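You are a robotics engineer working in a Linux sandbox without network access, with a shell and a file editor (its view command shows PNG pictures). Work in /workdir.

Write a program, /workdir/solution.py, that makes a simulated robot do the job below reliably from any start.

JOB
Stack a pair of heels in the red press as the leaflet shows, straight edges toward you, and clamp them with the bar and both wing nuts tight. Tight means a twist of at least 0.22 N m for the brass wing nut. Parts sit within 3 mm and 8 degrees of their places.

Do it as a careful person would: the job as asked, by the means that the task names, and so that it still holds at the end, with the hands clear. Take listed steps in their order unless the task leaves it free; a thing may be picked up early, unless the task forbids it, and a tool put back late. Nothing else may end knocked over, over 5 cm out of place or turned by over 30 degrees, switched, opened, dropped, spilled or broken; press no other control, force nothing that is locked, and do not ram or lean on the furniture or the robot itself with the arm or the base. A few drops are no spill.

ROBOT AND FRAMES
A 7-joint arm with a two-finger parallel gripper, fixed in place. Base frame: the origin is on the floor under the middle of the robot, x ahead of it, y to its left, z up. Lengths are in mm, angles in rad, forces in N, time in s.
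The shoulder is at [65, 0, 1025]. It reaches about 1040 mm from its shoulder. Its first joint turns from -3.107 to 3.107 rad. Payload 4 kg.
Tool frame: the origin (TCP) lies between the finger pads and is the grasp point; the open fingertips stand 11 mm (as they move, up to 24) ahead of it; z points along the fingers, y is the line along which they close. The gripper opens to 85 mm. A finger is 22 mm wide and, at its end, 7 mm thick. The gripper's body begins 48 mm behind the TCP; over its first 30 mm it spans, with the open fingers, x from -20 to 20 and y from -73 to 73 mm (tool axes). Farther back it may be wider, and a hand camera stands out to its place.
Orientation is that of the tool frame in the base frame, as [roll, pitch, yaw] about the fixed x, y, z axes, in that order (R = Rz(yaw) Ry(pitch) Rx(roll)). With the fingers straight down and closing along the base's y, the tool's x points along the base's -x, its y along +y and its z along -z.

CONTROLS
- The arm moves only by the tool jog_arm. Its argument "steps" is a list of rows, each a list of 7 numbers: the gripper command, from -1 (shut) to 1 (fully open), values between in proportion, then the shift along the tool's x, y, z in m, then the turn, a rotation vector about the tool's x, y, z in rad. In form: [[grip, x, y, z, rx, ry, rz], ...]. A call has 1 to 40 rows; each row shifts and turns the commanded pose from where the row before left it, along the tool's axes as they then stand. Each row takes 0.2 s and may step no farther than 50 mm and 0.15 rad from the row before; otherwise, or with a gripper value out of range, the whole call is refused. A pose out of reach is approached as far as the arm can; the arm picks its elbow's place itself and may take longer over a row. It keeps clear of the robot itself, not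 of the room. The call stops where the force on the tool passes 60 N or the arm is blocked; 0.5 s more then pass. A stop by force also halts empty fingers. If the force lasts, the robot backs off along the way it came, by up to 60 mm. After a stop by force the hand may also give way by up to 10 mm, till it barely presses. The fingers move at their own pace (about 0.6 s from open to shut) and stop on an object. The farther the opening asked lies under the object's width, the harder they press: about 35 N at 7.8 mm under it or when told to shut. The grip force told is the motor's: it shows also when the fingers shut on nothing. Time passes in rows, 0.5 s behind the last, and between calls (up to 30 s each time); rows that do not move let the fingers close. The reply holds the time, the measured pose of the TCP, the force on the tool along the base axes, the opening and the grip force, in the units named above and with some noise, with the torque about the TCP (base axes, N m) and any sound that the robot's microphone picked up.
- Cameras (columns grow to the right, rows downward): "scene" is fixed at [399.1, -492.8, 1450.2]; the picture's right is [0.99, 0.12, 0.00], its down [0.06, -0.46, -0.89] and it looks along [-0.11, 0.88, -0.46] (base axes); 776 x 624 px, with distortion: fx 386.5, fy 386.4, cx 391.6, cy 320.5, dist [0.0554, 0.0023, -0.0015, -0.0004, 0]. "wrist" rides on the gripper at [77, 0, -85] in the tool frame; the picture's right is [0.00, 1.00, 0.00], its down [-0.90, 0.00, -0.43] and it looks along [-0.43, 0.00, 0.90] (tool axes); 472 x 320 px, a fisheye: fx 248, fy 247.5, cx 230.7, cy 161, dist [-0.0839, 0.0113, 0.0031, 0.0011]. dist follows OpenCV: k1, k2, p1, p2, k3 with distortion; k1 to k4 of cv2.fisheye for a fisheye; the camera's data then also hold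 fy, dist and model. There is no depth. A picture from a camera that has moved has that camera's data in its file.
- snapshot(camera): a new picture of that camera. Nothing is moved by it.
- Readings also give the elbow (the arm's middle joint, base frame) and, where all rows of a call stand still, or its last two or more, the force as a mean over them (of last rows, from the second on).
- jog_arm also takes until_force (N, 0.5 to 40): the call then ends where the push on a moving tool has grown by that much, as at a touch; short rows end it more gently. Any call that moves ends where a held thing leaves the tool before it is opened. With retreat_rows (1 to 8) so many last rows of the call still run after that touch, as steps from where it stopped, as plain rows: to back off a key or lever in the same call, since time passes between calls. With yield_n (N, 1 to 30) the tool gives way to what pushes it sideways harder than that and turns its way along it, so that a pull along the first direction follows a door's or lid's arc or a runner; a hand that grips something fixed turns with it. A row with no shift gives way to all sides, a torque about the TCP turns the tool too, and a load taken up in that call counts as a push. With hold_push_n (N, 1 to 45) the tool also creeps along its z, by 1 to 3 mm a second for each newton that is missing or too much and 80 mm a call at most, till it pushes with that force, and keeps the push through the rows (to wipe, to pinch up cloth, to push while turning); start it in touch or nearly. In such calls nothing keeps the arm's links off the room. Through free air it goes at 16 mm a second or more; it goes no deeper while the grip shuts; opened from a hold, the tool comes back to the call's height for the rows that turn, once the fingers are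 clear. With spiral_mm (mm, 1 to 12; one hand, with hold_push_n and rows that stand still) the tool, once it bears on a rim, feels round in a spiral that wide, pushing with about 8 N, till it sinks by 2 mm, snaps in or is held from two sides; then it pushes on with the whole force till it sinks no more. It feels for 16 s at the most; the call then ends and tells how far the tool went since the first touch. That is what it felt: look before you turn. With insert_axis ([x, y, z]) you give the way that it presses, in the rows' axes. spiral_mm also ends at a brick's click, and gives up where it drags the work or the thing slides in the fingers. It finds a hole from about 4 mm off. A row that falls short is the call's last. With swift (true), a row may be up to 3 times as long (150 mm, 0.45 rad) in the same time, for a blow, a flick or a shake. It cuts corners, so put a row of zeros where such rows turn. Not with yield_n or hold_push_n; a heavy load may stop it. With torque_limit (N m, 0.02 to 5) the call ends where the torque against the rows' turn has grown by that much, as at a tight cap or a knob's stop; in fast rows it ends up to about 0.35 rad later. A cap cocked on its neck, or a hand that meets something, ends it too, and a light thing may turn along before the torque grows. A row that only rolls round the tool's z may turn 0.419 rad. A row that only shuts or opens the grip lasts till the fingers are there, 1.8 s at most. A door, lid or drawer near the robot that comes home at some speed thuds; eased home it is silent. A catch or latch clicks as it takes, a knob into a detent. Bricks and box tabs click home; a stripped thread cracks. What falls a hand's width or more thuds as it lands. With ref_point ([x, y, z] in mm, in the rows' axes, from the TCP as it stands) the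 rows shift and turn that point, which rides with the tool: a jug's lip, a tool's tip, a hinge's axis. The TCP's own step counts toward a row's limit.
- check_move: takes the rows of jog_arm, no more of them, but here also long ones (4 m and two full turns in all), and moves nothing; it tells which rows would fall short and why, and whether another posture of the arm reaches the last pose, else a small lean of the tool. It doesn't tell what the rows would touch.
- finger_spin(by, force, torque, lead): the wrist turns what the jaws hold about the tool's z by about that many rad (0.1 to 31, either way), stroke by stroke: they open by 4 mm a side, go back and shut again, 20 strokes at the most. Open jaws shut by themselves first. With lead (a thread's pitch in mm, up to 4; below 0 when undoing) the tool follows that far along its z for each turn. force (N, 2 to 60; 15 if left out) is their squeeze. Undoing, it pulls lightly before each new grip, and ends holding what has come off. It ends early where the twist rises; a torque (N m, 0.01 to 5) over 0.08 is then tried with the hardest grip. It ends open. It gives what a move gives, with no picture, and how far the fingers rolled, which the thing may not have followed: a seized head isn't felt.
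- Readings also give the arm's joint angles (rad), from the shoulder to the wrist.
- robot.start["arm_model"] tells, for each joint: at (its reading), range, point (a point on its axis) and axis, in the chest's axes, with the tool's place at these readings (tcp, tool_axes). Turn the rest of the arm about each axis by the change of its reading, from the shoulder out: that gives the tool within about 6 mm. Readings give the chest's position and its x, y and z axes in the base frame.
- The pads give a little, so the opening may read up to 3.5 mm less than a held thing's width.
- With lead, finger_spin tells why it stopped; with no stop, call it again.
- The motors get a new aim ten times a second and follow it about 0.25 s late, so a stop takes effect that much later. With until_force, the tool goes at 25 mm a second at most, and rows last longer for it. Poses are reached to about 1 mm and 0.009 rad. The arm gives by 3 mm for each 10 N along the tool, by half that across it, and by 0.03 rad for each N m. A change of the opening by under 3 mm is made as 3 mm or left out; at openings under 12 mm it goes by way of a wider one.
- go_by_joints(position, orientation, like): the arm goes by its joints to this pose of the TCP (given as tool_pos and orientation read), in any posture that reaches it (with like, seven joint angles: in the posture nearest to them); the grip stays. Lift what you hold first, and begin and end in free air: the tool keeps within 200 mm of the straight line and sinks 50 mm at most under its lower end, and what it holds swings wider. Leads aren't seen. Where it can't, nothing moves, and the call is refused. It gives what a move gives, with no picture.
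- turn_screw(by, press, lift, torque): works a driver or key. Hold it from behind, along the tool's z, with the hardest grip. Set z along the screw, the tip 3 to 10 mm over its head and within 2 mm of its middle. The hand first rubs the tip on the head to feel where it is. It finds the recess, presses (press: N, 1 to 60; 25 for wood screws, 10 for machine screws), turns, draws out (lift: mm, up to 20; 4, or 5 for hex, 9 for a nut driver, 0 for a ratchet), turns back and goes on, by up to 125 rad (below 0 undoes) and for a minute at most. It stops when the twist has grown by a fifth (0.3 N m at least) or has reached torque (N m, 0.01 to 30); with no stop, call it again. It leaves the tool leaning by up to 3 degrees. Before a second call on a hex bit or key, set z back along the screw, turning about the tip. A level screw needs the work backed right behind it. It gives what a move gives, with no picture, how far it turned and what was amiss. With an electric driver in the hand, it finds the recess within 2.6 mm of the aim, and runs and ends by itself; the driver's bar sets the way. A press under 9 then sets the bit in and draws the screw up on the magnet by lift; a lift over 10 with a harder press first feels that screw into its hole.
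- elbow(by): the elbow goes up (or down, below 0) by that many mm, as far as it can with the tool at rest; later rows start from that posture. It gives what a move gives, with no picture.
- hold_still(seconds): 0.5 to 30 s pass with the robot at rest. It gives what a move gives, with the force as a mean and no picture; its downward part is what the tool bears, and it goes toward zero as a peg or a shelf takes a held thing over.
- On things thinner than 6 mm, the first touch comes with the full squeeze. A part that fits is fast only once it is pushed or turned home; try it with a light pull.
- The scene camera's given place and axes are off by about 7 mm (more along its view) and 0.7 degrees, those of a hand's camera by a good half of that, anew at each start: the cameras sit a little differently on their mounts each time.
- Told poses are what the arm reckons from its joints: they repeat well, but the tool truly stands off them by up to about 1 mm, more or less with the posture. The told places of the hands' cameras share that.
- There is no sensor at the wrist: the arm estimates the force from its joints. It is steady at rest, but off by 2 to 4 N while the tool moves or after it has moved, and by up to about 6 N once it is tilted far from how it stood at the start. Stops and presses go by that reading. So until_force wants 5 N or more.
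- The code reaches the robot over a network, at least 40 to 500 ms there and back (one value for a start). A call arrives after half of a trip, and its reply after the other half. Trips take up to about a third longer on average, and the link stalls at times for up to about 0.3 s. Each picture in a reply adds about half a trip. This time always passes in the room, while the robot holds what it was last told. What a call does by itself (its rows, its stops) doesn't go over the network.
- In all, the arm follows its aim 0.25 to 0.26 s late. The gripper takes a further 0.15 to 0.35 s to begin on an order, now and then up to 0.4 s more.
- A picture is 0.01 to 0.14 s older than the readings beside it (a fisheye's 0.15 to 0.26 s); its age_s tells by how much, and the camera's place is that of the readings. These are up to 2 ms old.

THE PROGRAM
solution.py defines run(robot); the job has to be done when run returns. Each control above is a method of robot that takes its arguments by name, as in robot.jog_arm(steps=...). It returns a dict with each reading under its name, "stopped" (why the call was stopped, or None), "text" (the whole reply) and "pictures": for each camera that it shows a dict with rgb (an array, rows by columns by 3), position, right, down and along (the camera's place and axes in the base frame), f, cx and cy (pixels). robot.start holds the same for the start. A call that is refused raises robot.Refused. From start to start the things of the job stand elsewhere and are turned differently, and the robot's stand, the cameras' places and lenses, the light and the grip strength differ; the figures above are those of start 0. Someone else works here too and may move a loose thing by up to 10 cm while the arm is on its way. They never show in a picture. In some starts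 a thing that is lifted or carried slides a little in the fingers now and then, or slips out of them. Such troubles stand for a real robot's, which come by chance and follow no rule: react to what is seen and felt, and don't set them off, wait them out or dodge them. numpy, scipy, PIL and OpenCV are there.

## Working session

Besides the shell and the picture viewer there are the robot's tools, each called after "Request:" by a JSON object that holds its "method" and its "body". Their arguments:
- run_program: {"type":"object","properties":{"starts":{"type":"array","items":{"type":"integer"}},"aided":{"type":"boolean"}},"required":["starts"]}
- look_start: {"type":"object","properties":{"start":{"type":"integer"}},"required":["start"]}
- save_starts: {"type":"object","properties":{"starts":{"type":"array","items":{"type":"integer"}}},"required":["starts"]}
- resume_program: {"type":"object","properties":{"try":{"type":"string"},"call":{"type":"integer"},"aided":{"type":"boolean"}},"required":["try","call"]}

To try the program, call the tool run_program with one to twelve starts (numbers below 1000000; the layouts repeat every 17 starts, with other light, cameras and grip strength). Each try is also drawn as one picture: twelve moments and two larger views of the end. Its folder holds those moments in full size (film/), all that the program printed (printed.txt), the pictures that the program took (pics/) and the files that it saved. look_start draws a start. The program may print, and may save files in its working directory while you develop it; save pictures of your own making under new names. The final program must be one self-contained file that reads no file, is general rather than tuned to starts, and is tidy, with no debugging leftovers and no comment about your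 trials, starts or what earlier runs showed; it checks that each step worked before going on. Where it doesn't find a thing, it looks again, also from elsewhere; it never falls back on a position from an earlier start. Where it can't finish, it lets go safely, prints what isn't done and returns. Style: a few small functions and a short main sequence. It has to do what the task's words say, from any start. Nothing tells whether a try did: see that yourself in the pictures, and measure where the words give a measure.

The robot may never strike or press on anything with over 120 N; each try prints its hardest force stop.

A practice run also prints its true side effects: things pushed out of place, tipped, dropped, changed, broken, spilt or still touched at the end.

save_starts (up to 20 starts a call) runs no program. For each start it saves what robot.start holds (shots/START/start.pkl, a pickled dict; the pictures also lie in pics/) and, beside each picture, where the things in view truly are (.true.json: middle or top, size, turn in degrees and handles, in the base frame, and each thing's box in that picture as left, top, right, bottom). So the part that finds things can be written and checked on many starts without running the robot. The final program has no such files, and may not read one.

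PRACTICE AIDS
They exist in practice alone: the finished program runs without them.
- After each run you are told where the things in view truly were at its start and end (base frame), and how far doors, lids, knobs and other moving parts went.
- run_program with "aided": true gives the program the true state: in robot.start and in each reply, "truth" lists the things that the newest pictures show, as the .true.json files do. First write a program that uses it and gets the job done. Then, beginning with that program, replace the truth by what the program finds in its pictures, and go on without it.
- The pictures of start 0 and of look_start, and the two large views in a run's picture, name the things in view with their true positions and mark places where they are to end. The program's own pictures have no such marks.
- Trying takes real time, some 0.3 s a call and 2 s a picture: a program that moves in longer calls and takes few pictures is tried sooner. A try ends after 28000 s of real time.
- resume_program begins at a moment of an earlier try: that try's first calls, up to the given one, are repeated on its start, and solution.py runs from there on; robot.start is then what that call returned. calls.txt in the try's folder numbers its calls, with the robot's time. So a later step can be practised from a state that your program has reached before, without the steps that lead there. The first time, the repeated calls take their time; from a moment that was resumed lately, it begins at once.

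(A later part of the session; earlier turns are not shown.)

Request:
{"method": "run_program", "body": {"starts": [1059,1060,1061,1062,1063,1064,1065,1066,1067,1068,1069,1070]}}

```text
start 1059: the program ran to its end; ended at 1475 s after 822 calls; force stops 0; side effects: none; picture: runs/078_start1059/film.png
truly, at the start (base frame, mm): cream heel lift middle [165.0, 583.0, 744.0], turned 99.0 degrees; cream heel lift middle [609.0, 354.0, 744.0], turned 126.0 degrees; orange heel lift middle [344.0, 233.0, 744.0], turned -98.0 degrees; orange heel lift middle [82.0, 701.0, 744.0], turned -179.0 degrees; brown heel lift middle [24.0, 545.0, 744.0], turned -143.0 degrees; brown heel lift middle [420.0, 295.0, 744.0], turned 64.0 degrees; black top piece middle [471.0, 212.0, 744.0], turned -51.0 degrees; black top piece middle [213.0, 755.0, 744.0], turned -119.0 degrees; press bar middle [186.0, 383.0, 746.0], turned 146.0 degrees; brass wing nut middle [459.0, 409.0, 748.0], turned -108.0 degrees; brass wing nut middle [272.0, 617.0, 748.0], turned 146.0 degrees
truly, at the end (base frame, mm): cream heel lift middle [321.0, 415.0, 756.0], turned -46.0 degrees; cream heel lift middle [266.0, 471.0, 756.0], turned -45.0 degrees; orange heel lift middle [266.0, 470.0, 764.0], turned -45.0 degrees; orange heel lift middle [321.0, 414.0, 764.0], turned -44.0 degrees; brown heel lift middle [265.0, 469.0, 772.0], turned -45.0 degrees; brown heel lift middle [320.0, 415.0, 772.0], turned -45.0 degrees; black top piece middle [264.0, 469.0, 780.0], turned -45.0 degrees; black top piece middle [320.0, 413.0, 780.0], turned -45.0 degrees; press bar middle [292.0, 441.0, 790.0], turned 135.0 degrees; brass wing nut middle [224.0, 508.0, 806.0],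 turned 46.0 degrees; brass wing nut middle [360.0, 373.0, 806.0], turned 99.0 degrees; heel leaflet middle [502.0, 623.0, 873.0], turned -45.0 degrees
stack ('orange', 1): the part slipped out of the fingers
stack ('brown', -1): the part slipped out of the fingers
screw_on (-1,): the part slipped out of the fingers
screw_on (-1,): the part slipped out of the fingers
Done: both heels are stacked and clamped.

start 1060: the program ran to its end; ended at 899 s after 463 calls; force stops 0; side effects: none; picture: runs/078_start1060/film.png
truly, at the start (base frame, mm): cream heel lift middle [305.0, 466.0, 744.0], turned -79.0 degrees; cream heel lift middle [542.0, 152.0, 744.0], turned -67.0 degrees; orange heel lift middle [463.0, 89.0, 744.0], turned -97.0 degrees; orange heel lift middle [193.0, 587.0, 744.0], turned -7.0 degrees; brown heel lift middle [222.0, 416.0, 744.0], turned 50.0 degrees; brown heel lift middle [686.0, 144.0, 744.0], turned -26.0 degrees; black top piece middle [626.0, 273.0, 744.0], turned -134.0 degrees; black top piece middle [354.0, 594.0, 744.0], turned 86.0 degrees; press bar middle [348.0, 214.0, 746.0], turned -66.0 degrees; brass wing nut middle [476.0, 421.0, 748.0], turned 83.0 degrees; brass wing nut middle [532.0, 337.0, 748.0], turned 134.0 degrees
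truly, at the end (base frame, mm): cream heel lift middle [463.0, 274.0, 756.0], turned -45.0 degrees; cream heel lift middle [408.0, 329.0, 756.0], turned -45.0 degrees; orange heel lift middle [407.0, 329.0, 764.0], turned -45.0 degrees; orange heel lift middle [462.0, 273.0, 764.0], turned -45.0 degrees; brown heel lift middle [462.0, 272.0, 772.0], turned -44.0 degrees; brown heel lift middle [407.0, 328.0, 772.0], turned -45.0 degrees; black top piece middle [406.0, 327.0, 780.0], turned -45.0 degrees; black top piece middle [354.0, 594.0, 744.0], turned 86.0 degrees; press bar middle [348.0, 214.0, 746.0], turned -66.0 degrees; brass wing nut middle [476.0, 421.0, 748.0], turned 83.0 degrees; brass wing nut middle [532.0, 337.0, 748.0], turned 134.0 degrees; heel leaflet middle [627.0, 493.0, 873.0], turned -45.0 degrees
stack ('black', 1): no black part was found that can be taken
stack ('black', 1): no black part was found that can be taken
stack ('black', 1): no black part was found that can be taken
stack ('black', 1): no black part was found that can be taken
stack ('black', 1): no black part was found that can be taken
stack ('black', 1): no black part was found that can be taken
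stack ('black', 1): no black part was found that can be taken
stack ('black', 1): no black part was found that can be taken
Stopped, as a step failed again and again. Not done: [('stack', 'black', 1), ('stack', 'bar', -1), ('screw_on', -1), ('screw_on', 1), ('tighten', 0.5), ('tighten', 1.05)]

start 1061: the program ran to its end; ended at 1364 s after 791 calls; force stops 0; side effects: none; picture: runs/078_start1061/film.png
truly, at the start (base frame, mm): cream heel lift middle [332.0, 704.0, 744.0], turned 66.0 degrees; cream heel lift middle [485.0, 154.0, 744.0], turned 65.0 degrees; orange heel lift middle [414.0, 232.0, 744.0], turned 31.0 degrees; orange heel lift middle [287.0, 594.0, 744.0], turned -28.0 degrees; brown heel lift middle [184.0, 697.0, 744.0], turned -39.0 degrees; brown heel lift middle [529.0, 337.0, 744.0], turned 122.0 degrees; black top piece middle [571.0, 242.0, 744.0], turned -164.0 degrees; black top piece middle [495.0, 524.0, 744.0], turned 177.0 degrees; press bar middle [272.0, 406.0, 746.0], turned -27.0 degrees; brass wing nut middle [389.0, 645.0, 748.0], turned 118.0 degrees; brass wing nut middle [539.0, 437.0, 748.0], turned -35.0 degrees
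truly, at the end (base frame, mm): cream heel lift middle [427.0, 450.0, 756.0], turned -45.0 degrees; cream heel lift middle [372.0, 506.0, 756.0], turned -45.0 degrees; orange heel lift middle [427.0, 450.0, 764.0], turned -45.0 degrees; orange heel lift middle [372.0, 505.0, 764.0], turned -45.0 degrees; brown heel lift middle [427.0, 449.0, 772.0], turned -45.0 degrees; brown heel lift middle [371.0, 504.0, 772.0], turned -45.0 degrees; black top piece middle [426.0, 448.0, 780.0], turned -46.0 degrees; black top piece middle [371.0, 504.0, 780.0], turned -45.0 degrees; press bar middle [398.0, 476.0, 790.0], turned -45.0 degrees; brass wing nut middle [466.0, 408.0, 806.0], turned 0.0 degrees; brass wing nut middle [330.0, 544.0, 806.0], turned -28.0 degrees; heel leaflet middle [592.0, 670.0, 873.0], turned -45.0 degrees
stack ('cream', -1): the part slipped out of the fingers
stack ('black', 1): the part slipped out of the fingers
Done: both heels are stacked and clamped.

start 1062: the program ran to its end; ended at 1231 s after 730 calls; force stops 0; side effects: none; picture: runs/078_start1062/film.png
truly, at the start (base frame, mm): cream heel lift middle [571.0, 147.0, 744.0], turned -26.0 degrees; cream heel lift middle [411.0, -111.0, 744.0], turned -177.0 degrees; orange heel lift middle [310.0, -70.0, 744.0], turned 32.0 degrees; orange heel lift middle [576.0, 265.0, 744.0], turned 96.0 degrees; brown heel lift middle [369.0, 82.0, 744.0], turned -62.0 degrees; brown heel lift middle [443.0, -198.0, 744.0], turned -160.0 degrees; black top piece middle [523.0, -106.0, 744.0], turned -112.0 degrees; black top piece middle [442.0, 326.0, 744.0], turned 88.0 degrees; press bar middle [287.0, 267.0, 746.0], turned -90.0 degrees; brass wing nut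 middle [325.0, -1.0, 748.0], turned -169.0 degrees; brass wing nut middle [392.0, 174.0, 748.0], turned 48.0 degrees; red lasting pin middle [393.0, 598.0, 764.0], turned -90.0 degrees; red lasting pin middle [428.0, 598.0, 764.0], turned -90.0 degrees; red lasting pin middle [393.0, 630.0, 764.0], turned -90.0 degrees; red lasting pin middle [428.0, 630.0, 764.0], turned -90.0 degrees
truly, at the end (base frame, mm): cream heel lift middle [471.0, 144.0, 756.0], turned -90.0 degrees; cream heel lift middle [470.0, 66.0, 756.0], turned -90.0 degrees; orange heel lift middle [470.0, 66.0, 764.0], turned -90.0 degrees; orange heel lift middle [470.0, 144.0, 764.0], turned -90.0 degrees; brown heel lift middle [470.0, 144.0, 772.0], turned -90.0 degrees; brown heel lift middle [469.0, 67.0, 772.0], turned -90.0 degrees; black top piece middle [468.0, 144.0, 780.0], turned -89.0 degrees; black top piece middle [468.0, 65.0, 780.0], turned -90.0 degrees; press bar middle [468.0, 105.0, 790.0], turned -90.0 degrees; brass wing nut middle [468.0, 9.0, 806.0], turned 37.0 degrees; brass wing nut middle [468.0, 201.0, 806.0], turned -177.0 degrees; heel leaflet middle [742.0, 105.0, 873.0], turned -90.0 degrees
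Done: both heels are stacked and clamped.

start 1063: the program ran to its end; ended at 1431 s after 812 calls; force stops 0; side effects: none; picture: runs/078_start1063/film.png
truly, at the start (base frame, mm): cream heel lift middle [378.0, 639.0, 744.0], turned 73.0 degrees; cream heel lift middle [524.0, 199.0, 744.0], turned -110.0 degrees; orange heel lift middle [467.0, 283.0, 744.0], turned 177.0 degrees; orange heel lift middle [256.0, 767.0, 744.0], turned 109.0 degrees; brown heel lift middle [201.0, 589.0, 744.0], turned -55.0 degrees; brown heel lift middle [620.0, 365.0, 744.0], turned 165.0 degrees; black top piece middle [584.0, 454.0, 744.0], turned 45.0 degrees; black top piece middle [188.0, 448.0, 744.0], turned -41.0 degrees; press bar middle [342.0, 410.0, 746.0], turned 143.0 degrees; brass wing nut middle [302.0, 587.0, 748.0], turned 6.0 degrees; brass wing nut middle [453.0, 521.0, 748.0], turned 105.0 degrees
truly, at the end (base frame, mm): cream heel lift middle [427.0, 450.0, 756.0], turned -45.0 degrees; cream heel lift middle [373.0, 505.0, 756.0], turned -45.0 degrees; orange heel lift middle [372.0, 505.0, 764.0], turned -45.0 degrees; orange heel lift middle [426.0, 450.0, 764.0], turned -45.0 degrees; brown heel lift middle [372.0, 504.0, 772.0], turned -45.0 degrees; brown heel lift middle [426.0, 450.0, 772.0], turned -45.0 degrees; black top piece middle [426.0, 448.0, 780.0], turned -45.0 degrees; black top piece middle [371.0, 504.0, 780.0], turned -45.0 degrees; press bar middle [399.0, 476.0, 790.0], turned 135.0 degrees; brass wing nut middle [466.0, 408.0, 806.0], turned -41.0 degrees; brass wing nut middle [330.0, 544.0, 806.0], turned 6.0 degrees; heel leaflet middle [606.0, 667.0, 873.0], turned -45.0 degrees
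stack ('cream', -1): the part slipped out of the fingers
stack ('cream', 1): the part slipped out of the fingers
stack ('orange', -1): the part slipped out of the fingers
stack ('orange', 1): the part slipped out of the fingers
Done: both heels are stacked and clamped.

start 1064: the program ran to its end; ended at 1174 s after 605 calls; force stops 0; side effects: none; picture: runs/078_start1064/film.png
truly, at the start (base frame, mm): cream heel lift middle [170.0, 597.0, 744.0], turned 97.0 degrees; cream heel lift middle [753.0, 220.0, 744.0], turned 125.0 degrees; orange heel lift middle [572.0, 96.0, 744.0], turned 27.0 degrees; orange heel lift middle [229.0, 423.0, 744.0], turned 137.0 degrees; brown heel lift middle [272.0, 653.0, 744.0], turned 14.0 degrees; brown heel lift middle [680.0, 124.0, 744.0], turned -142.0 degrees; black top piece middle [613.0, 184.0, 744.0], turned -29.0 degrees; black top piece middle [348.0, 467.0, 744.0], turned -153.0 degrees; press bar middle [358.0, 327.0, 746.0], turned -47.0 degrees; brass wing nut middle [607.0, 333.0, 748.0], turned -148.0 degrees; brass wing nut middle [512.0, 432.0, 748.0], turned -8.0 degrees; red lasting pin middle [67.0, 630.0, 764.0], turned -45.0 degrees; red lasting pin middle [92.0, 655.0, 764.0], turned -45.0 degrees; red lasting pin middle [44.0, 653.0, 764.0], turned -45.0 degrees; red lasting pin middle [69.0, 677.0, 764.0], turned -45.0 degrees; red lasting pin middle [22.0, 675.0, 764.0], turned -45.0 degrees
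truly, at the end (base frame, mm): cream heel lift middle [498.0, 309.0, 756.0], turned -45.0 degrees; cream heel lift middle [443.0, 364.0, 756.0], turned -45.0 degrees; orange heel lift middle [498.0, 308.0, 764.0], turned -45.0 degrees; orange heel lift middle [443.0, 364.0, 764.0], turned -45.0 degrees; brown heel lift middle [497.0, 307.0, 772.0], turned -45.0 degrees; brown heel lift middle [442.0, 364.0, 772.0], turned -45.0 degrees; black top piece middle [497.0, 307.0, 780.0], turned -45.0 degrees; black top piece middle [441.0, 363.0, 780.0], turned -45.0 degrees; press bar middle [469.0, 335.0, 790.0], turned -45.0 degrees; brass wing nut middle [537.0, 267.0, 806.0], turned 157.0 degrees; brass wing nut middle [401.0, 402.0, 806.0], turned -135.0 degrees; heel leaflet middle [644.0, 520.0, 873.0], turned -41.0 degrees
Done: both heels are stacked and clamped.

start 1065: the program ran to its end; ended at 1343 s after 756 calls; force stops 0; side effects: none; picture: runs/078_start1065/film.png
truly, at the start (base frame, mm): cream heel lift middle [254.0, 713.0, 744.0], turned -106.0 degrees; cream heel lift middle [446.0, 181.0, 744.0], turned 146.0 degrees; orange heel lift middle [516.0, 307.0, 744.0], turned 53.0 degrees; orange heel lift middle [69.0, 602.0, 744.0], turned 2.0 degrees; brown heel lift middle [149.0, 487.0, 744.0], turned 48.0 degrees; brown heel lift middle [554.0, 213.0, 744.0], turned 55.0 degrees; black top piece middle [513.0, 456.0, 744.0], turned 54.0 degrees; black top piece middle [102.0, 757.0, 744.0], turned -36.0 degrees; press bar middle [310.0, 312.0, 746.0], turned 126.0 degrees; brass wing nut middle [226.0, 612.0, 748.0], turned -172.0 degrees; brass wing nut middle [357.0, 547.0, 748.0], turned -3.0 degrees
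truly, at the end (base frame, mm): cream heel lift middle [392.0, 416.0, 756.0], turned -45.0 degrees; cream heel lift middle [337.0, 471.0, 756.0], turned -45.0 degrees; orange heel lift middle [392.0, 414.0, 764.0], turned -45.0 degrees; orange heel lift middle [336.0, 470.0, 764.0], turned -45.0 degrees; brown heel lift middle [336.0, 469.0, 772.0], turned -45.0 degrees; brown heel lift middle [392.0, 414.0, 772.0], turned -45.0 degrees; black top piece middle [336.0, 468.0, 780.0], turned -45.0 degrees; black top piece middle [390.0, 414.0, 780.0], turned -45.0 degrees; press bar middle [363.0, 440.0, 790.0], turned -45.0 degrees; brass wing nut middle [295.0, 508.0, 806.0], turned -147.0 degrees; brass wing nut middle [431.0, 373.0, 806.0], turned 126.0 degrees; heel leaflet middle [556.0, 634.0, 873.0], turned -45.0 degrees
Done: both heels are stacked and clamped.

start 1066: the program ran to its end; ended at 1351 s after 685 calls; force stops 0; side effects: none; picture: runs/078_start1066/film.png
truly, at the start (base frame, mm): cream heel lift middle [139.0, 480.0, 744.0], turned -141.0 degrees; cream heel lift middle [492.0, 251.0, 744.0], turned -177.0 degrees; orange heel lift middle [541.0, 159.0, 744.0], turned -51.0 degrees; orange heel lift middle [233.0, 698.0, 744.0], turned 43.0 degrees; brown heel lift middle [94.0, 582.0, 744.0], turned 143.0 degrees; brown heel lift middle [659.0, 296.0, 744.0], turned -45.0 degrees; black top piece middle [498.0, 463.0, 744.0], turned 5.0 degrees; black top piece middle [316.0, 656.0, 744.0], turned 171.0 degrees; press bar middle [259.0, 335.0, 746.0], turned 130.0 degrees; brass wing nut middle [280.0, 577.0, 748.0], turned -104.0 degrees; brass wing nut middle [321.0, 362.0, 748.0], turned 141.0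 degrees; red lasting pin middle [-4.0, 701.0, 764.0], turned -45.0 degrees; red lasting pin middle [21.0, 725.0, 764.0], turned -45.0 degrees; red lasting pin middle [-26.0, 723.0, 764.0], turned -45.0 degrees; red lasting pin middle [-1.0, 748.0, 764.0], turned -45.0 degrees; red lasting pin middle [-49.0, 746.0, 764.0], turned -45.0 degrees
truly, at the end (base frame, mm): cream heel lift middle [428.0, 380.0, 756.0], turned -45.0 degrees; cream heel lift middle [372.0, 435.0, 756.0], turned -45.0 degrees; orange heel lift middle [372.0, 434.0, 764.0], turned -45.0 degrees; orange heel lift middle [427.0, 379.0, 764.0], turned -45.0 degrees; brown heel lift middle [427.0, 378.0, 772.0], turned -45.0 degrees; brown heel lift middle [371.0, 434.0, 772.0], turned -45.0 degrees; black top piece middle [370.0, 433.0, 780.0], turned -45.0 degrees; black top piece middle [426.0, 378.0, 780.0], turned -45.0 degrees; press bar middle [398.0, 406.0, 790.0], turned -45.0 degrees; brass wing nut middle [466.0, 337.0, 806.0], turned 68.0 degrees; brass wing nut middle [330.0, 473.0, 806.0], turned -104.0 degrees; heel leaflet middle [590.0, 595.0, 873.0], turned -45.0 degrees
Done: both heels are stacked and clamped.

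start 1067: the program ran to its end; ended at 1610 s after 785 calls; force stops 0; side effects: none; picture: runs/078_start1067/film.png
truly, at the start (base frame, mm): cream heel lift middle [539.0, 312.0, 744.0], turned 146.0 degrees; cream heel lift middle [441.0, -83.0, 744.0], turned 6.0 degrees; orange heel lift middle [618.0, -227.0, 744.0], turned 153.0 degrees; orange heel lift middle [369.0, 143.0, 744.0], turned 151.0 degrees; brown heel lift middle [347.0, 297.0, 744.0], turned 163.0 degrees; brown heel lift middle [636.0, 78.0, 744.0], turned -13.0 degrees; black top piece middle [580.0, -93.0, 744.0], turned 125.0 degrees; black top piece middle [437.0, 268.0, 744.0], turned 109.0 degrees; press bar middle [337.0, -107.0, 746.0], turned -87.0 degrees; brass wing nut middle [592.0, 179.0, 748.0], turned -79.0 degrees; brass wing nut middle [418.0, 28.0, 748.0], turned -87.0 degrees; red lasting pin middle [478.0, 548.0, 764.0], turned -90.0 degrees; red lasting pin middle [443.0, 548.0, 764.0], turned -90.0 degrees; red lasting pin middle [478.0, 580.0, 764.0], turned -90.0 degrees; red lasting pin middle [443.0, 580.0, 764.0], turned -90.0 degrees; steel shank middle [543.0, 580.0, 762.0], turned -90.0 degrees
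truly, at the end (base frame, mm): cream heel lift middle [521.0, 16.0, 756.0], turned -90.0 degrees; cream heel lift middle [521.0, 93.0, 756.0], turned -90.0 degrees; orange heel lift middle [520.0, 16.0, 764.0], turned -90.0 degrees; orange heel lift middle [520.0, 93.0, 764.0], turned -90.0 degrees; brown heel lift middle [519.0, 94.0, 772.0], turned -90.0 degrees; brown heel lift middle [519.0, 16.0, 772.0], turned -90.0 degrees; black top piece middle [519.0, 94.0, 780.0], turned -90.0 degrees; black top piece middle [518.0, 16.0, 780.0], turned -90.0 degrees; press bar middle [519.0, 55.0, 790.0], turned -90.0 degrees; brass wing nut middle [518.0, -41.0, 806.0], turned 63.0 degrees; brass wing nut middle [518.0, 151.0, 806.0], turned -173.0 degrees; heel leaflet middle [791.0, 63.0, 873.0], turned -92.0 degrees
Done: both heels are stacked and clamped.

start 1068: the program ran to its end; ended at 1455 s after 758 calls; force stops 0; side effects: none; picture: runs/078_start1068/film.png
truly, at the start (base frame, mm): cream heel lift middle [212.0, 603.0, 744.0], turned 86.0 degrees; cream heel lift middle [613.0, 102.0, 744.0], turned -116.0 degrees; orange heel lift middle [498.0, 195.0, 744.0], turned 94.0 degrees; orange heel lift middle [250.0, 437.0, 744.0], turned 121.0 degrees; brown heel lift middle [421.0, 502.0, 744.0], turned -140.0 degrees; brown heel lift middle [644.0, 341.0, 744.0], turned -31.0 degrees; black top piece middle [697.0, 250.0, 744.0], turned -49.0 degrees; black top piece middle [351.0, 638.0, 744.0], turned -143.0 degrees; press bar middle [342.0, 278.0, 746.0], turned -45.0 degrees; brass wing nut middle [335.0, 370.0, 748.0], turned 101.0 degrees; brass wing nut middle [469.0, 115.0, 748.0], turned -51.0 degrees;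 red lasting pin middle [32.0, 665.0, 764.0], turned -45.0 degrees
truly, at the end (base frame, mm): cream heel lift middle [463.0, 344.0, 756.0], turned -45.0 degrees; cream heel lift middle [408.0, 400.0, 756.0], turned -45.0 degrees; orange heel lift middle [407.0, 398.0, 764.0], turned -45.0 degrees; orange heel lift middle [463.0, 343.0, 764.0], turned -44.0 degrees; brown heel lift middle [407.0, 399.0, 772.0], turned -45.0 degrees; brown heel lift middle [463.0, 343.0, 772.0], turned -45.0 degrees; black top piece middle [406.0, 398.0, 780.0], turned -46.0 degrees; black top piece middle [462.0, 343.0, 780.0], turned -45.0 degrees; press bar middle [434.0, 370.0, 790.0], turned -45.0 degrees; brass wing nut middle [501.0, 302.0, 806.0], turned -59.0 degrees; brass wing nut middle [366.0, 438.0, 806.0], turned -132.0 degrees; heel leaflet middle [639.0, 565.0, 873.0], turned -45.0 degrees
stack ('orange', 1): the part slipped out of the fingers
screw_on (1,): the part slipped out of the fingers
Done: both heels are stacked and clamped.

start 1069: the program ran to its end; ended at 1544 s after 872 calls; force stops 0; side effects: none; picture: runs/078_start1069/film.png
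truly, at the start (base frame, mm): cream heel lift middle [324.0, 635.0, 744.0], turned -155.0 degrees; cream heel lift middle [463.0, 201.0, 744.0], turned -143.0 degrees; orange heel lift middle [510.0, 314.0, 744.0], turned -103.0 degrees; orange heel lift middle [231.0, 593.0, 744.0], turned -31.0 degrees; brown heel lift middle [273.0, 717.0, 744.0], turned 96.0 degrees; brown heel lift middle [524.0, 469.0, 744.0], turned -29.0 degrees; black top piece middle [613.0, 369.0, 744.0], turned 174.0 degrees; black top piece middle [361.0, 788.0, 744.0], turned -144.0 degrees; press bar middle [311.0, 351.0, 746.0], turned -28.0 degrees; brass wing nut middle [294.0, 490.0, 748.0], turned 144.0 degrees; brass wing nut middle [567.0, 254.0, 748.0], turned 88.0 degrees
truly, at the end (base frame, mm): cream heel lift middle [428.0, 451.0, 756.0], turned -45.0 degrees; cream heel lift middle [373.0, 505.0, 756.0], turned -44.0 degrees; orange heel lift middle [372.0, 505.0, 764.0], turned -46.0 degrees; orange heel lift middle [428.0, 449.0, 764.0], turned -45.0 degrees; brown heel lift middle [427.0, 449.0, 772.0], turned -45.0 degrees; brown heel lift middle [371.0, 505.0, 772.0], turned -45.0 degrees; black top piece middle [371.0, 504.0, 780.0], turned -45.0 degrees; black top piece middle [427.0, 448.0, 780.0], turned -45.0 degrees; press bar middle [398.0, 476.0, 790.0], turned -45.0 degrees; brass wing nut middle [466.0, 408.0, 806.0], turned 129.0 degrees; brass wing nut middle [330.0, 544.0, 806.0], turned -108.0 degrees; heel leaflet middle [597.0, 631.0, 873.0], turned -42.0 degrees
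stack ('brown', 1): the part slipped out of the fingers
stack ('black', -1): the part slipped out of the fingers
screw_on (1,): the part slipped out of the fingers
Done: both heels are stacked and clamped.

start 1070: the program ran to its end; ended at 1256 s after 670 calls; force stops 0; side effects: none; picture: runs/078_start1070/film.png
truly, at the start (base frame, mm): cream heel lift middle [410.0, 523.0, 744.0], turned 111.0 degrees; cream heel lift middle [481.0, 115.0, 744.0], turned -108.0 degrees; orange heel lift middle [576.0, 368.0, 744.0], turned 142.0 degrees; orange heel lift middle [239.0, 637.0, 744.0], turned -41.0 degrees; brown heel lift middle [136.0, 533.0, 744.0], turned -59.0 degrees; brown heel lift middle [691.0, 318.0, 744.0], turned 157.0 degrees; black top piece middle [572.0, 187.0, 744.0], turned 174.0 degrees; black top piece middle [217.0, 477.0, 744.0], turned 13.0 degrees; press bar middle [325.0, 298.0, 746.0], turned 104.0 degrees; brass wing nut middle [502.0, 301.0, 748.0], turned 11.0 degrees; brass wing nut middle [292.0, 538.0, 748.0], turned 100.0 degrees
truly, at the end (base frame, mm): cream heel lift middle [427.0, 379.0, 756.0], turned -45.0 degrees; orange heel lift middle [372.0, 433.0, 764.0], turned -45.0 degrees; orange heel lift middle [427.0, 379.0, 764.0], turned -45.0 degrees; brown heel lift middle [372.0, 434.0, 772.0], turned -45.0 degrees; brown heel lift middle [427.0, 379.0, 772.0], turned -45.0 degrees; black top piece middle [426.0, 378.0, 780.0], turned -45.0 degrees; black top piece middle [371.0, 433.0, 780.0], turned -45.0 degrees; press bar middle [398.0, 405.0, 790.0], turned -45.0 degrees; brass wing nut middle [330.0, 473.0, 806.0], turned -156.0 degrees; brass wing nut middle [466.0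, 337.0, 806.0], turned 135.0 degrees; heel leaflet middle [552.0, 618.0, 873.0], turned -45.0 degrees
Done: both heels are stacked and clamped.
```

```bash
cd /workdir; ls runs/078_start1060 runs/078_start1060/pics | head -100; cat runs/078_start1060/printed.txt; cat dev/t52.py
```

```text
runs/078_start1060:
calls.txt
film
film.png
pics
printed.txt
solution.py

runs/078_start1060/pics:
000_scene.json
000_scene.png
000_wrist.json
000_wrist.png
005_wrist.json
005_wrist.png
009_wrist.json
009_wrist.png
012_wrist.json
012_wrist.png
016_wrist.json
016_wrist.png
020_wrist.json
020_wrist.png
023_wrist.json
023_wrist.png
027_wrist.json
027_wrist.png
031_wrist.json
031_wrist.png
035_wrist.json
035_wrist.png
038_wrist.json
038_wrist.png
046_wrist.json
046_wrist.png
050_wrist.json
050_wrist.png
054_wrist.json
054_wrist.png
058_wrist.json
058_wrist.png
062_wrist.json
062_wrist.png
067_wrist.json
067_wrist.png
077_wrist.json
077_wrist.png
081_wrist.json
081_wrist.png
089_wrist.json
089_wrist.png
094_wrist.json
094_wrist.png
104_wrist.json
104_wrist.png
107_wrist.json
107_wrist.png
115_wrist.json
115_wrist.png
119_wrist.json
119_wrist.png
129_wrist.json
129_wrist.png
132_wrist.json
132_wrist.png
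139_wrist.json
139_wrist.png
144_wrist.json
144_wrist.png
153_wrist.json
153_wrist.png
156_wrist.json
156_wrist.png
159_wrist.json
159_wrist.png
166_wrist.json
166_wrist.png
171_wrist.json
171_wrist.png
180_wrist.json
180_wrist.png
183_wrist.json
183_wrist.png
190_wrist.json
190_wrist.png
194_wrist.json
194_wrist.png
203_wrist.json
203_wrist.png
206_wrist.json
206_wrist.png
213_wrist.json
213_wrist.png
217_wrist.json
217_wrist.png
229_wrist.json
229_wrist.png
233_wrist.json
233_wrist.png
242_wrist.json
stack ('black', 1): no black part was found that can be taken
stack ('black', 1): no black part was found that can be taken
stack ('black', 1): no black part was found that can be taken
stack ('black', 1): no black part was found that can be taken
stack ('black', 1): no black part was found that can be taken
stack ('black', 1): no black part was found that can be taken
stack ('black', 1): no black part was found that can be taken
stack ('black', 1): no black part was found that can be taken
Stopped, as a step failed again and again. Not done: [('stack', 'black', 1), ('stack', 'bar', -1), ('screw_on', -1), ('screw_on', 1), ('tighten', 0.5), ('tighten', 1.05)]
from lib import *
from PIL import Image
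run='/workdir/runs/068_start1043'
st=pickle.load(open('/workdir/shots/1043/start.pkl','rb'))
offset=st['pictures']['wrist']['position']-carry(pose(*st['tool_pos'],*st['orientation']),CAMERA)
def pic(f):
    d=json.load(open(f[:-4]+'.json')); d['rgb']=np.array(Image.open(f).convert('RGB')); return d
fs=[f for f in sorted(glob.glob(run+'/pics/*_wrist.png'))]
print([os.path.basename(f)[:3] for f in fs[:18]])
fs=[f for f in fs if not f.endswith('000_wrist.png')]
v=View(pic(fs[0]),offset); press=see_press(v,red_plates([v],750+np.arange(-80,81,20))[:4])
mount=np.eye(4); S=[]
for f in fs[1:10]:
    view=View(pic(f),offset,mount); seen=see_press(view,[press])
    if seen is not None:
        found=match(view,EMPTY_PRESS,seen,1.5); S.append((view,[x[abs(misfit(view,seen,*found))<0.8] for x in found])); mount,press=fit_mount(S,press)
print(len(S),six(mount),six(press))
b=Bench(press)
for f in fs[11:13]: b.see_leaflets(View(pic(f),offset,mount))
placed=[(k,press@pose(s*HEEL_X,0,i*LIFT)) for i,k in enumerate(LAYERS) for s in SIDES]+[('bar',press@pose(z=32)),('nut',press@pose(-STUD_X,0,BAR_TOP,rz=0.5))]
pickle.dump(dict(mount=mount,offset=offset,opening=60,press=press,paper=b.paper_from,leaflets=b.leaflets,loose=[],placed=placed,fallen={'nut'}),open(run+'/state_perched.pkl','wb'))
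ims=[]
for n in (518,539,663):
    view=View(pic(f'{run}/pics/{n}_wrist.png'),offset,mount); P=see_plate(view,b,1)
    for zs,slack in (((1,5),[.3,.3,3,0,0,.2]),((8,),[3,3,3,.15,.15,.2])):
        g=[P@pose(STUD_X,0,BAR_TOP+z,rz=t) for z,t in product(zs,np.arange(0,PI,PI/10))]
        nut=fits(view,'nut',g,lambda _:slack)[0]; print(n,round(nut.share,2),six(inv(P)@nut.pose))
    ims.append(overlay(view,[(MODELS['nut'].edges,nut.pose,(0,255,0))],s=6,box=(190,140,290,230)))
cv2.imwrite('/tmp/a.png',np.hstack(ims)[...,::-1])
```

```bash
cd /workdir/dev; cat src/f_bench.py
```

```text
# ---------------------------------------------------------------- what lies on the bench

@dataclass(eq=False)
class Part:
    """`share` tells how much of its outline was found in the picture."""
    kind: str
    pose: np.ndarray
    share: float = 1.0

    @property
    def corners(self):
        return carry(self.pose, MODELS[self.kind].body)

    @property
    def middle(self):
        return carry(self.pose, [0, 0, MODELS[self.kind].body[:, 2].max() / 2])

    @property
    def on_its_side(self):
        return self.kind == "nut" and self.pose[2, 2] < 0.7

    @property
    def place(self):
        """The frame that it rests on."""
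        if self.kind != "nut":
            return self.pose
        frame = upright(self.pose @ pose(z=10 * self.on_its_side))
        return raised(frame, self.corners[:, 2].min() - frame[2, 3])


def likenesses(rgb, grey):
    """For each name of COLOURS, how likely each cell is to show it."""
    red, green, blue = np.moveaxis(np.log((rgb + 4) / (grey + 4)), -1, 0)
    tones = np.dstack([(red + green + blue) / 3, red - green, green - blue])
    doubt = np.array([np.sum(((tones - colour) / [0.2, 0.12, 0.12]) ** 2, -1) for colour in COLOURS.values()])
    odds = np.exp(doubt.min(0) - doubt)
    return dict(zip(COLOURS, odds / odds.sum(0)))


def fits(view, kind, guesses, slack, **options):
    """Parts fitted to a picture from each of some guesses, the best first."""
    parts = [Part(kind, *refine(view, MODELS[kind].edges, guess, slack(guess), **options)) for guess in guesses]
    return sorted(parts, key=lambda part: -part.share)


def resting(guess):
    """How far the pose of a part that rests on the bench may be off."""
    return [4, 4, 0.2, 0, 0.1 * (guess[2, 2] < 0.7), 0.15]


def askew(guess):
    return [5, 5, 6, 0.2, 0.2, 0.15]


def lying_at(place):
    """A nut on its side lies level, has rolled onto one of its wings, or has dipped onto both."""
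    return [place @ pose(z=HUB * np.cos(dip), rx=PI / 2 + dip) @ pose(z=-10, rz=roll)
            for roll, dip in ((0, 0), (-0.37, 0), (0.37, 0), (0, 0.51))]


def postures(part):
    return [Part(part.kind, T) for T in (lying_at(part.place) if part.on_its_side else [part.place])]


def guesses_at(kind, spot):
    """The poses that a part may have whose outline shows at a spot."""
    under = spot @ pose(z=-LIFT)
    if kind == "bar":
        return [under @ pose(x) for x in range(-24, 25, 8)]
    places = [under @ pose(rz=turn) for turn in (0, 0.3, -0.3, PI)]
    return [T for place in places for T in (place, *lying_at(place))] if kind == "nut" else places


def distance(points, corners):
    """About how far the nearest of some points lies outside a convex body."""
    faces = ConvexHull(corners).equations
    return (points @ faces[:, :3].T + faces[:, 3]).max(1).min()


class Bench:
    """The press and what lies or stands round it.

    `frame` is the press frame, let down to the bench. Parts of the `fallen` kinds may lie anywhere and anyhow.
    `misses` are the tool poses at which a grasp has failed.
    """
    MIDDLE, HALF, CELL = (-55, 50), (410, 275), 2.5      # the stretch of bench that is searched

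    def __init__(self, press):
        self.press, self.frame = press, raised(press, -PLATE)
        self.loose, self.placed, self.fallen, self.misses = [], [], set(), []
        self.columns = self.MIDDLE[0] + np.arange(-self.HALF[0], self.HALF[0] + 1, self.CELL)
        self.paper_from, self.leaflets = np.full(len(self.columns), np.inf), []

    def local(self, T):
        return (inv(self.frame) @ T)[:3, 3]

    def bears(self, part):
        """Whether a part lies flat on the bench."""
        return self.local(part.place)[2] < 3 and part.place[2, 2] > 0.998

    def room(self, points, but=None):
        """How far some points stay from everything on the bench, up to 40."""
        unseen = prism(box(100, self.HALF[1]) + self.MIDDLE - [self.HALF[0] + 100, 0], -PLATE, 50)
        bodies = [carry(self.press, body) for body in [*PRESS_BODIES, unseen]] + self.leaflets
        bodies += [part.corners for part in self.loose + self.placed if part is not but]
        near = [points[np.all((body.min(0) - 40 < points) & (points < body.max(0) + 40), 1)] for body in bodies]
        return min([40 if points[:, 2].min() > self.frame[2, 3] - 2.5 else 0]
                   + [distance(some, body) for some, body in zip(near, bodies) if len(some)])

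    def colours(self, view):
        """A picture as maps of the bench: the likenesses, the cells beside the plate, and the cells' places."""
        rgb, seen, points = view.flatten(self.frame @ pose(*self.MIDDLE, LIFT), self.HALF, self.CELL)
        x, y, _ = np.moveaxis(carry(inv(self.frame), points), -1, 0)
        ray = view.pose[:3, 3] - points
        seen &= ray[..., 2] > 0.62 * np.linalg.norm(ray, axis=-1)
        bare = (abs(x) > 124) | (abs(y) > 49)
        maps = likenesses(rgb, np.median(rgb[seen & bare & (y < 175)], 0))
        return {name: likeness * seen for name, likeness in maps.items()}, bare, points

    def see_leaflets(self, view):
        """The leaflets stand behind the press like tents; finds their front feet."""
        maps, _, points = self.colours(view)
        y = carry(inv(self.frame), points)[..., 1]
        white = ndimage.binary_closing((maps["bar"] > 0.6) & (y > 120) & (self.columns < 320), np.ones((5, 5)))
        paper = ndimage.binary_opening(white, np.ones((4, 12)))
        self.paper_from = np.minimum(self.paper_from, np.where(paper, y, np.inf).min(0))
        feet = self.paper_from < ndimage.minimum_filter1d(self.paper_from, 49) + 8
        runs, count = ndimage.label(ndimage.binary_dilation(feet, np.ones(25)))
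        self.leaflets = []
        for foot in (feet & (runs == run + 1) for run in range(count)):
            if foot.sum() > 20:
                line = np.polyfit(self.columns[foot], self.paper_from[foot], 1)
                self.leaflets.append(carry(self.frame, [(x, np.polyval(line, x) + y, z)
                                                        for x in self.columns[foot][[0, -1]] for y, z in TENT]))

    def explains(self, view, kind, point):
        """Whether what shows at a point is a part that is in the press already, or a print on a leaflet."""
        ray = np.linspace(point, view.pose[:3, 3], 100)
        return (any(np.linalg.norm(ray - part.middle, axis=1).min() < 14 for part in self.placed if part.kind == kind)
                or any(distance(ray, leaflet) < -12 for leaflet in self.leaflets))

    def absurd(self, part):
        """Whether a part, as it was fitted, would stand on its head or lie inside the bench, plate or stack."""
        bodies = [carry(self.press, PRESS_BODIES[0])] + [placed.corners for placed in self.placed]
        return (part.pose[2, 2] < -0.7 or self.local(part.pose)[2] < -8
                or any(distance(part.corners + [0, 0, 3], body) < -2 for body in bodies))

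    def settle(self, view, part):
        """Draws a fitted part toward the camera till it lies on the bench or the plate, not in it."""
        x, y, z = carry(inv(self.press), part.corners).T
        sunk = -PLATE - z.min() if z.min() < 4 - PLATE else -z[(abs(x) < 124) & (abs(y) < 49)].min(initial=0)
        ray = (view.pose - part.pose)[:3, 3]
        return replace(part, pose=pose(*ray * max(0, sunk) / ray[2]) @ part.pose)

    def fit_fallen(self, view, kind, spot):
        """The fit of a part that may lie on or lean against something."""
        ray = (view.pose - spot)[:3, 3] / (view.pose - spot)[2, 3]
        tilts = [(0, 0)] if kind == "nut" else [(0, 0), (0.45, 0), (-0.45, 0), (0, 0.45), (0, -0.45)]
        guesses = [guess for height, (rx, ry) in product((0, 12, 21, 30, 52), tilts)
                   for guess in guesses_at(kind, pose(*ray * height) @ spot @ pose(rx=rx, ry=ry))]
        rough = [part.pose for part in fits(view, kind, guesses, askew, reaches=(7, 3)) if not self.absurd(part)]
        return self.settle(view, min(fits(view, kind, rough[:8] or [spot], askew), key=self.absurd))

    def sight(self, view):
        """The loose parts that a picture shows."""
        maps, bare, points = self.colours(view)
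        for kind, model in MODELS.items():
            turns = np.arange(0, PI, PI / 45) if kind == "bar" else np.arange(0, 2 * PI, PI / 12)
            found = spots(maps[kind] * (bare | (kind in self.fallen)), model.outlines, points, 8, turns, 0.3)
            for spot in [spot for _, spot in found if not self.explains(view, kind, spot[:3, 3])][:4]:
                part = fits(view, kind, guesses_at(kind, spot), resting)[0]
                if kind in self.fallen and (part.share < 0.85 or self.absurd(part)):
                    other = self.fit_fallen(view, kind, spot)
                    part = other if other.share > part.share + 0.1 or self.absurd(part) else part
                if part.share > 0.6 and not self.explains(view, kind, part.middle):
                    yield part

    def refit(self, view, part):
        guesses = [posture.pose for posture in postures(part)]
        if self.bears(part):
            return fits(view, part.kind, guesses, resting)[0]
        return self.settle(view, fits(view, part.kind, guesses, askew)[0])

    def add(self, part):
        """Enters a part that was seen, in the stead of what was thought to lie there."""
        self.loose = [old for old in self.loose
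                      if np.hypot(*(old.middle - part.middle)[:2]) > 22 and not old.kind == part.kind == "bar"] + [part]

    def take_stock(self, sightings):
        """Enters the surest of some sightings as the loose parts; true if all parts are accounted for."""
        self.loose = []
        for part in sorted(sightings, key=lambda part: part.share):
            self.add(part)
        wanted = {kind: STOCK.count(kind) - sum(part.kind == kind for part in self.placed) for kind in MODELS}
        self.loose = [part for kind in MODELS
                      for part in [part for part in self.loose[::-1] if part.kind == kind][:wanted[kind]]]
        return sum(part.share > 0.7 for part in self.loose) == sum(wanted.values())


# ---------------------------------------------------------------- getting about

HEIGHTS = (125, 110, 95, 80, 65, 50)      # of the TCP over the bench; the first clears all but the leaflets


def route(bench, start, goal):
    """Way points high over the bench: in from its edge and the leaflets, round with the fingers down, and across."""
    def high(T):
        return raised(T, max(0, HEIGHTS[0] - bench.local(T)[2]))

    def inward(T):
        y = bench.local(T)[1]
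        return pose(*bench.frame[:3, 1] * (np.clip(y, -110, 80) - y)) @ T

    start, end = high(start), high(goal)
    if abs(wrap(heading(start) - heading(end))) < 0.2:
        ways = [inward(start), inward(end)] if apart(start, end) > 40 else []
    else:
        x, y, z = bench.local(inward(start))
        turns = [[pose(*carry(bench.frame, [x * s, y * s, z])) @ downward(heading(T)) for T in (start, end)]
                 for s in np.linspace(1, 0, 6)]
        ways = [inward(start), *next((turn for turn in turns if all(map(in_reach, turn))), turns[-1]), inward(end)]
    return [start] + [T for T, last in zip(ways + [end], [start] + ways) if not np.allclose(T, last)]


def let_down(hand, bench, poses):
    """A row of poses, as low as the hand and its load stay clear, and with gentle slopes."""
    points = np.vstack([hand_points(hand.gap), hand.load.corners])

    def at(T, height):
        return raised(T, height - bench.local(T)[2])

    def lowest(T):
        clear = takewhile(lambda h: in_reach(at(T, h)) and bench.room(carry(at(T, h), points)) > 12, HEIGHTS)
        return min(clear, default=HEIGHTS[0])

    heights, index = np.array([lowest(T) for T in poses]), np.arange(len(poses))
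    return [at(T, np.max(heights - 30 * np.maximum(abs(index - i) - 1, 0))) for i, T in enumerate(poses)]


def travel(hand, bench, goal):
    """Goes to a pose over the top of things; a load is carried no higher than it needs to be."""
    ways = route(bench, hand.aim, goal)
    if not hand.load:
        return hand.go(*ways, *([] if np.allclose(ways[-1], goal) else [goal]))
    across = let_down(hand, bench, hand.path(ways, 25)[len(hand.path(ways[:1], 25)) - 1:])
    hand.complete(hand.path(across[:1], 40) + across + between(across[-1], goal, 0, 25))


def survey(hand, bench):
    """Looks over the bench afresh from above, and from further places while a part is missing."""
    hand.opening, sightings = 85, []
    home = looking_at(bench.frame[:3, 3], 360, heading(bench.frame) - PI / 2, 0.2)
    for i, (x, y) in enumerate([(-190, -90), (-190, 100), (170, 100), (170, -90), (0, -170), (310, -140),
                                (310, 200), (0, 120), (-280, 200), (-360, -100)]):
        goal = looking_at(carry(bench.frame, [x, y, 0]), 360, heading(bench.frame) - PI / 2, 0.2)
        travel(hand, bench, next(filter(in_reach, between(home, goal, 0, 15)[::-1]), home))
        view = hand.look()
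        if i in (1, 2):
            bench.see_leaflets(view)
        sightings += bench.sight(view)
        if bench.take_stock(sightings) and i >= 3:
            break


def withdraw(hand, bench):
    """Goes high over the press, with the elbow up."""
    home = looking_at(carry(bench.frame, [0, -40, 0]), 330, bearing(bench.frame) + PI, 0.2)
    travel(hand, bench, home)
    hand.unwind(home)


def keep_elbow_up(hand, bench):
    if abs(hand.reply["joint angles"][2]) > 0.6:
        withdraw(hand, bench)
```

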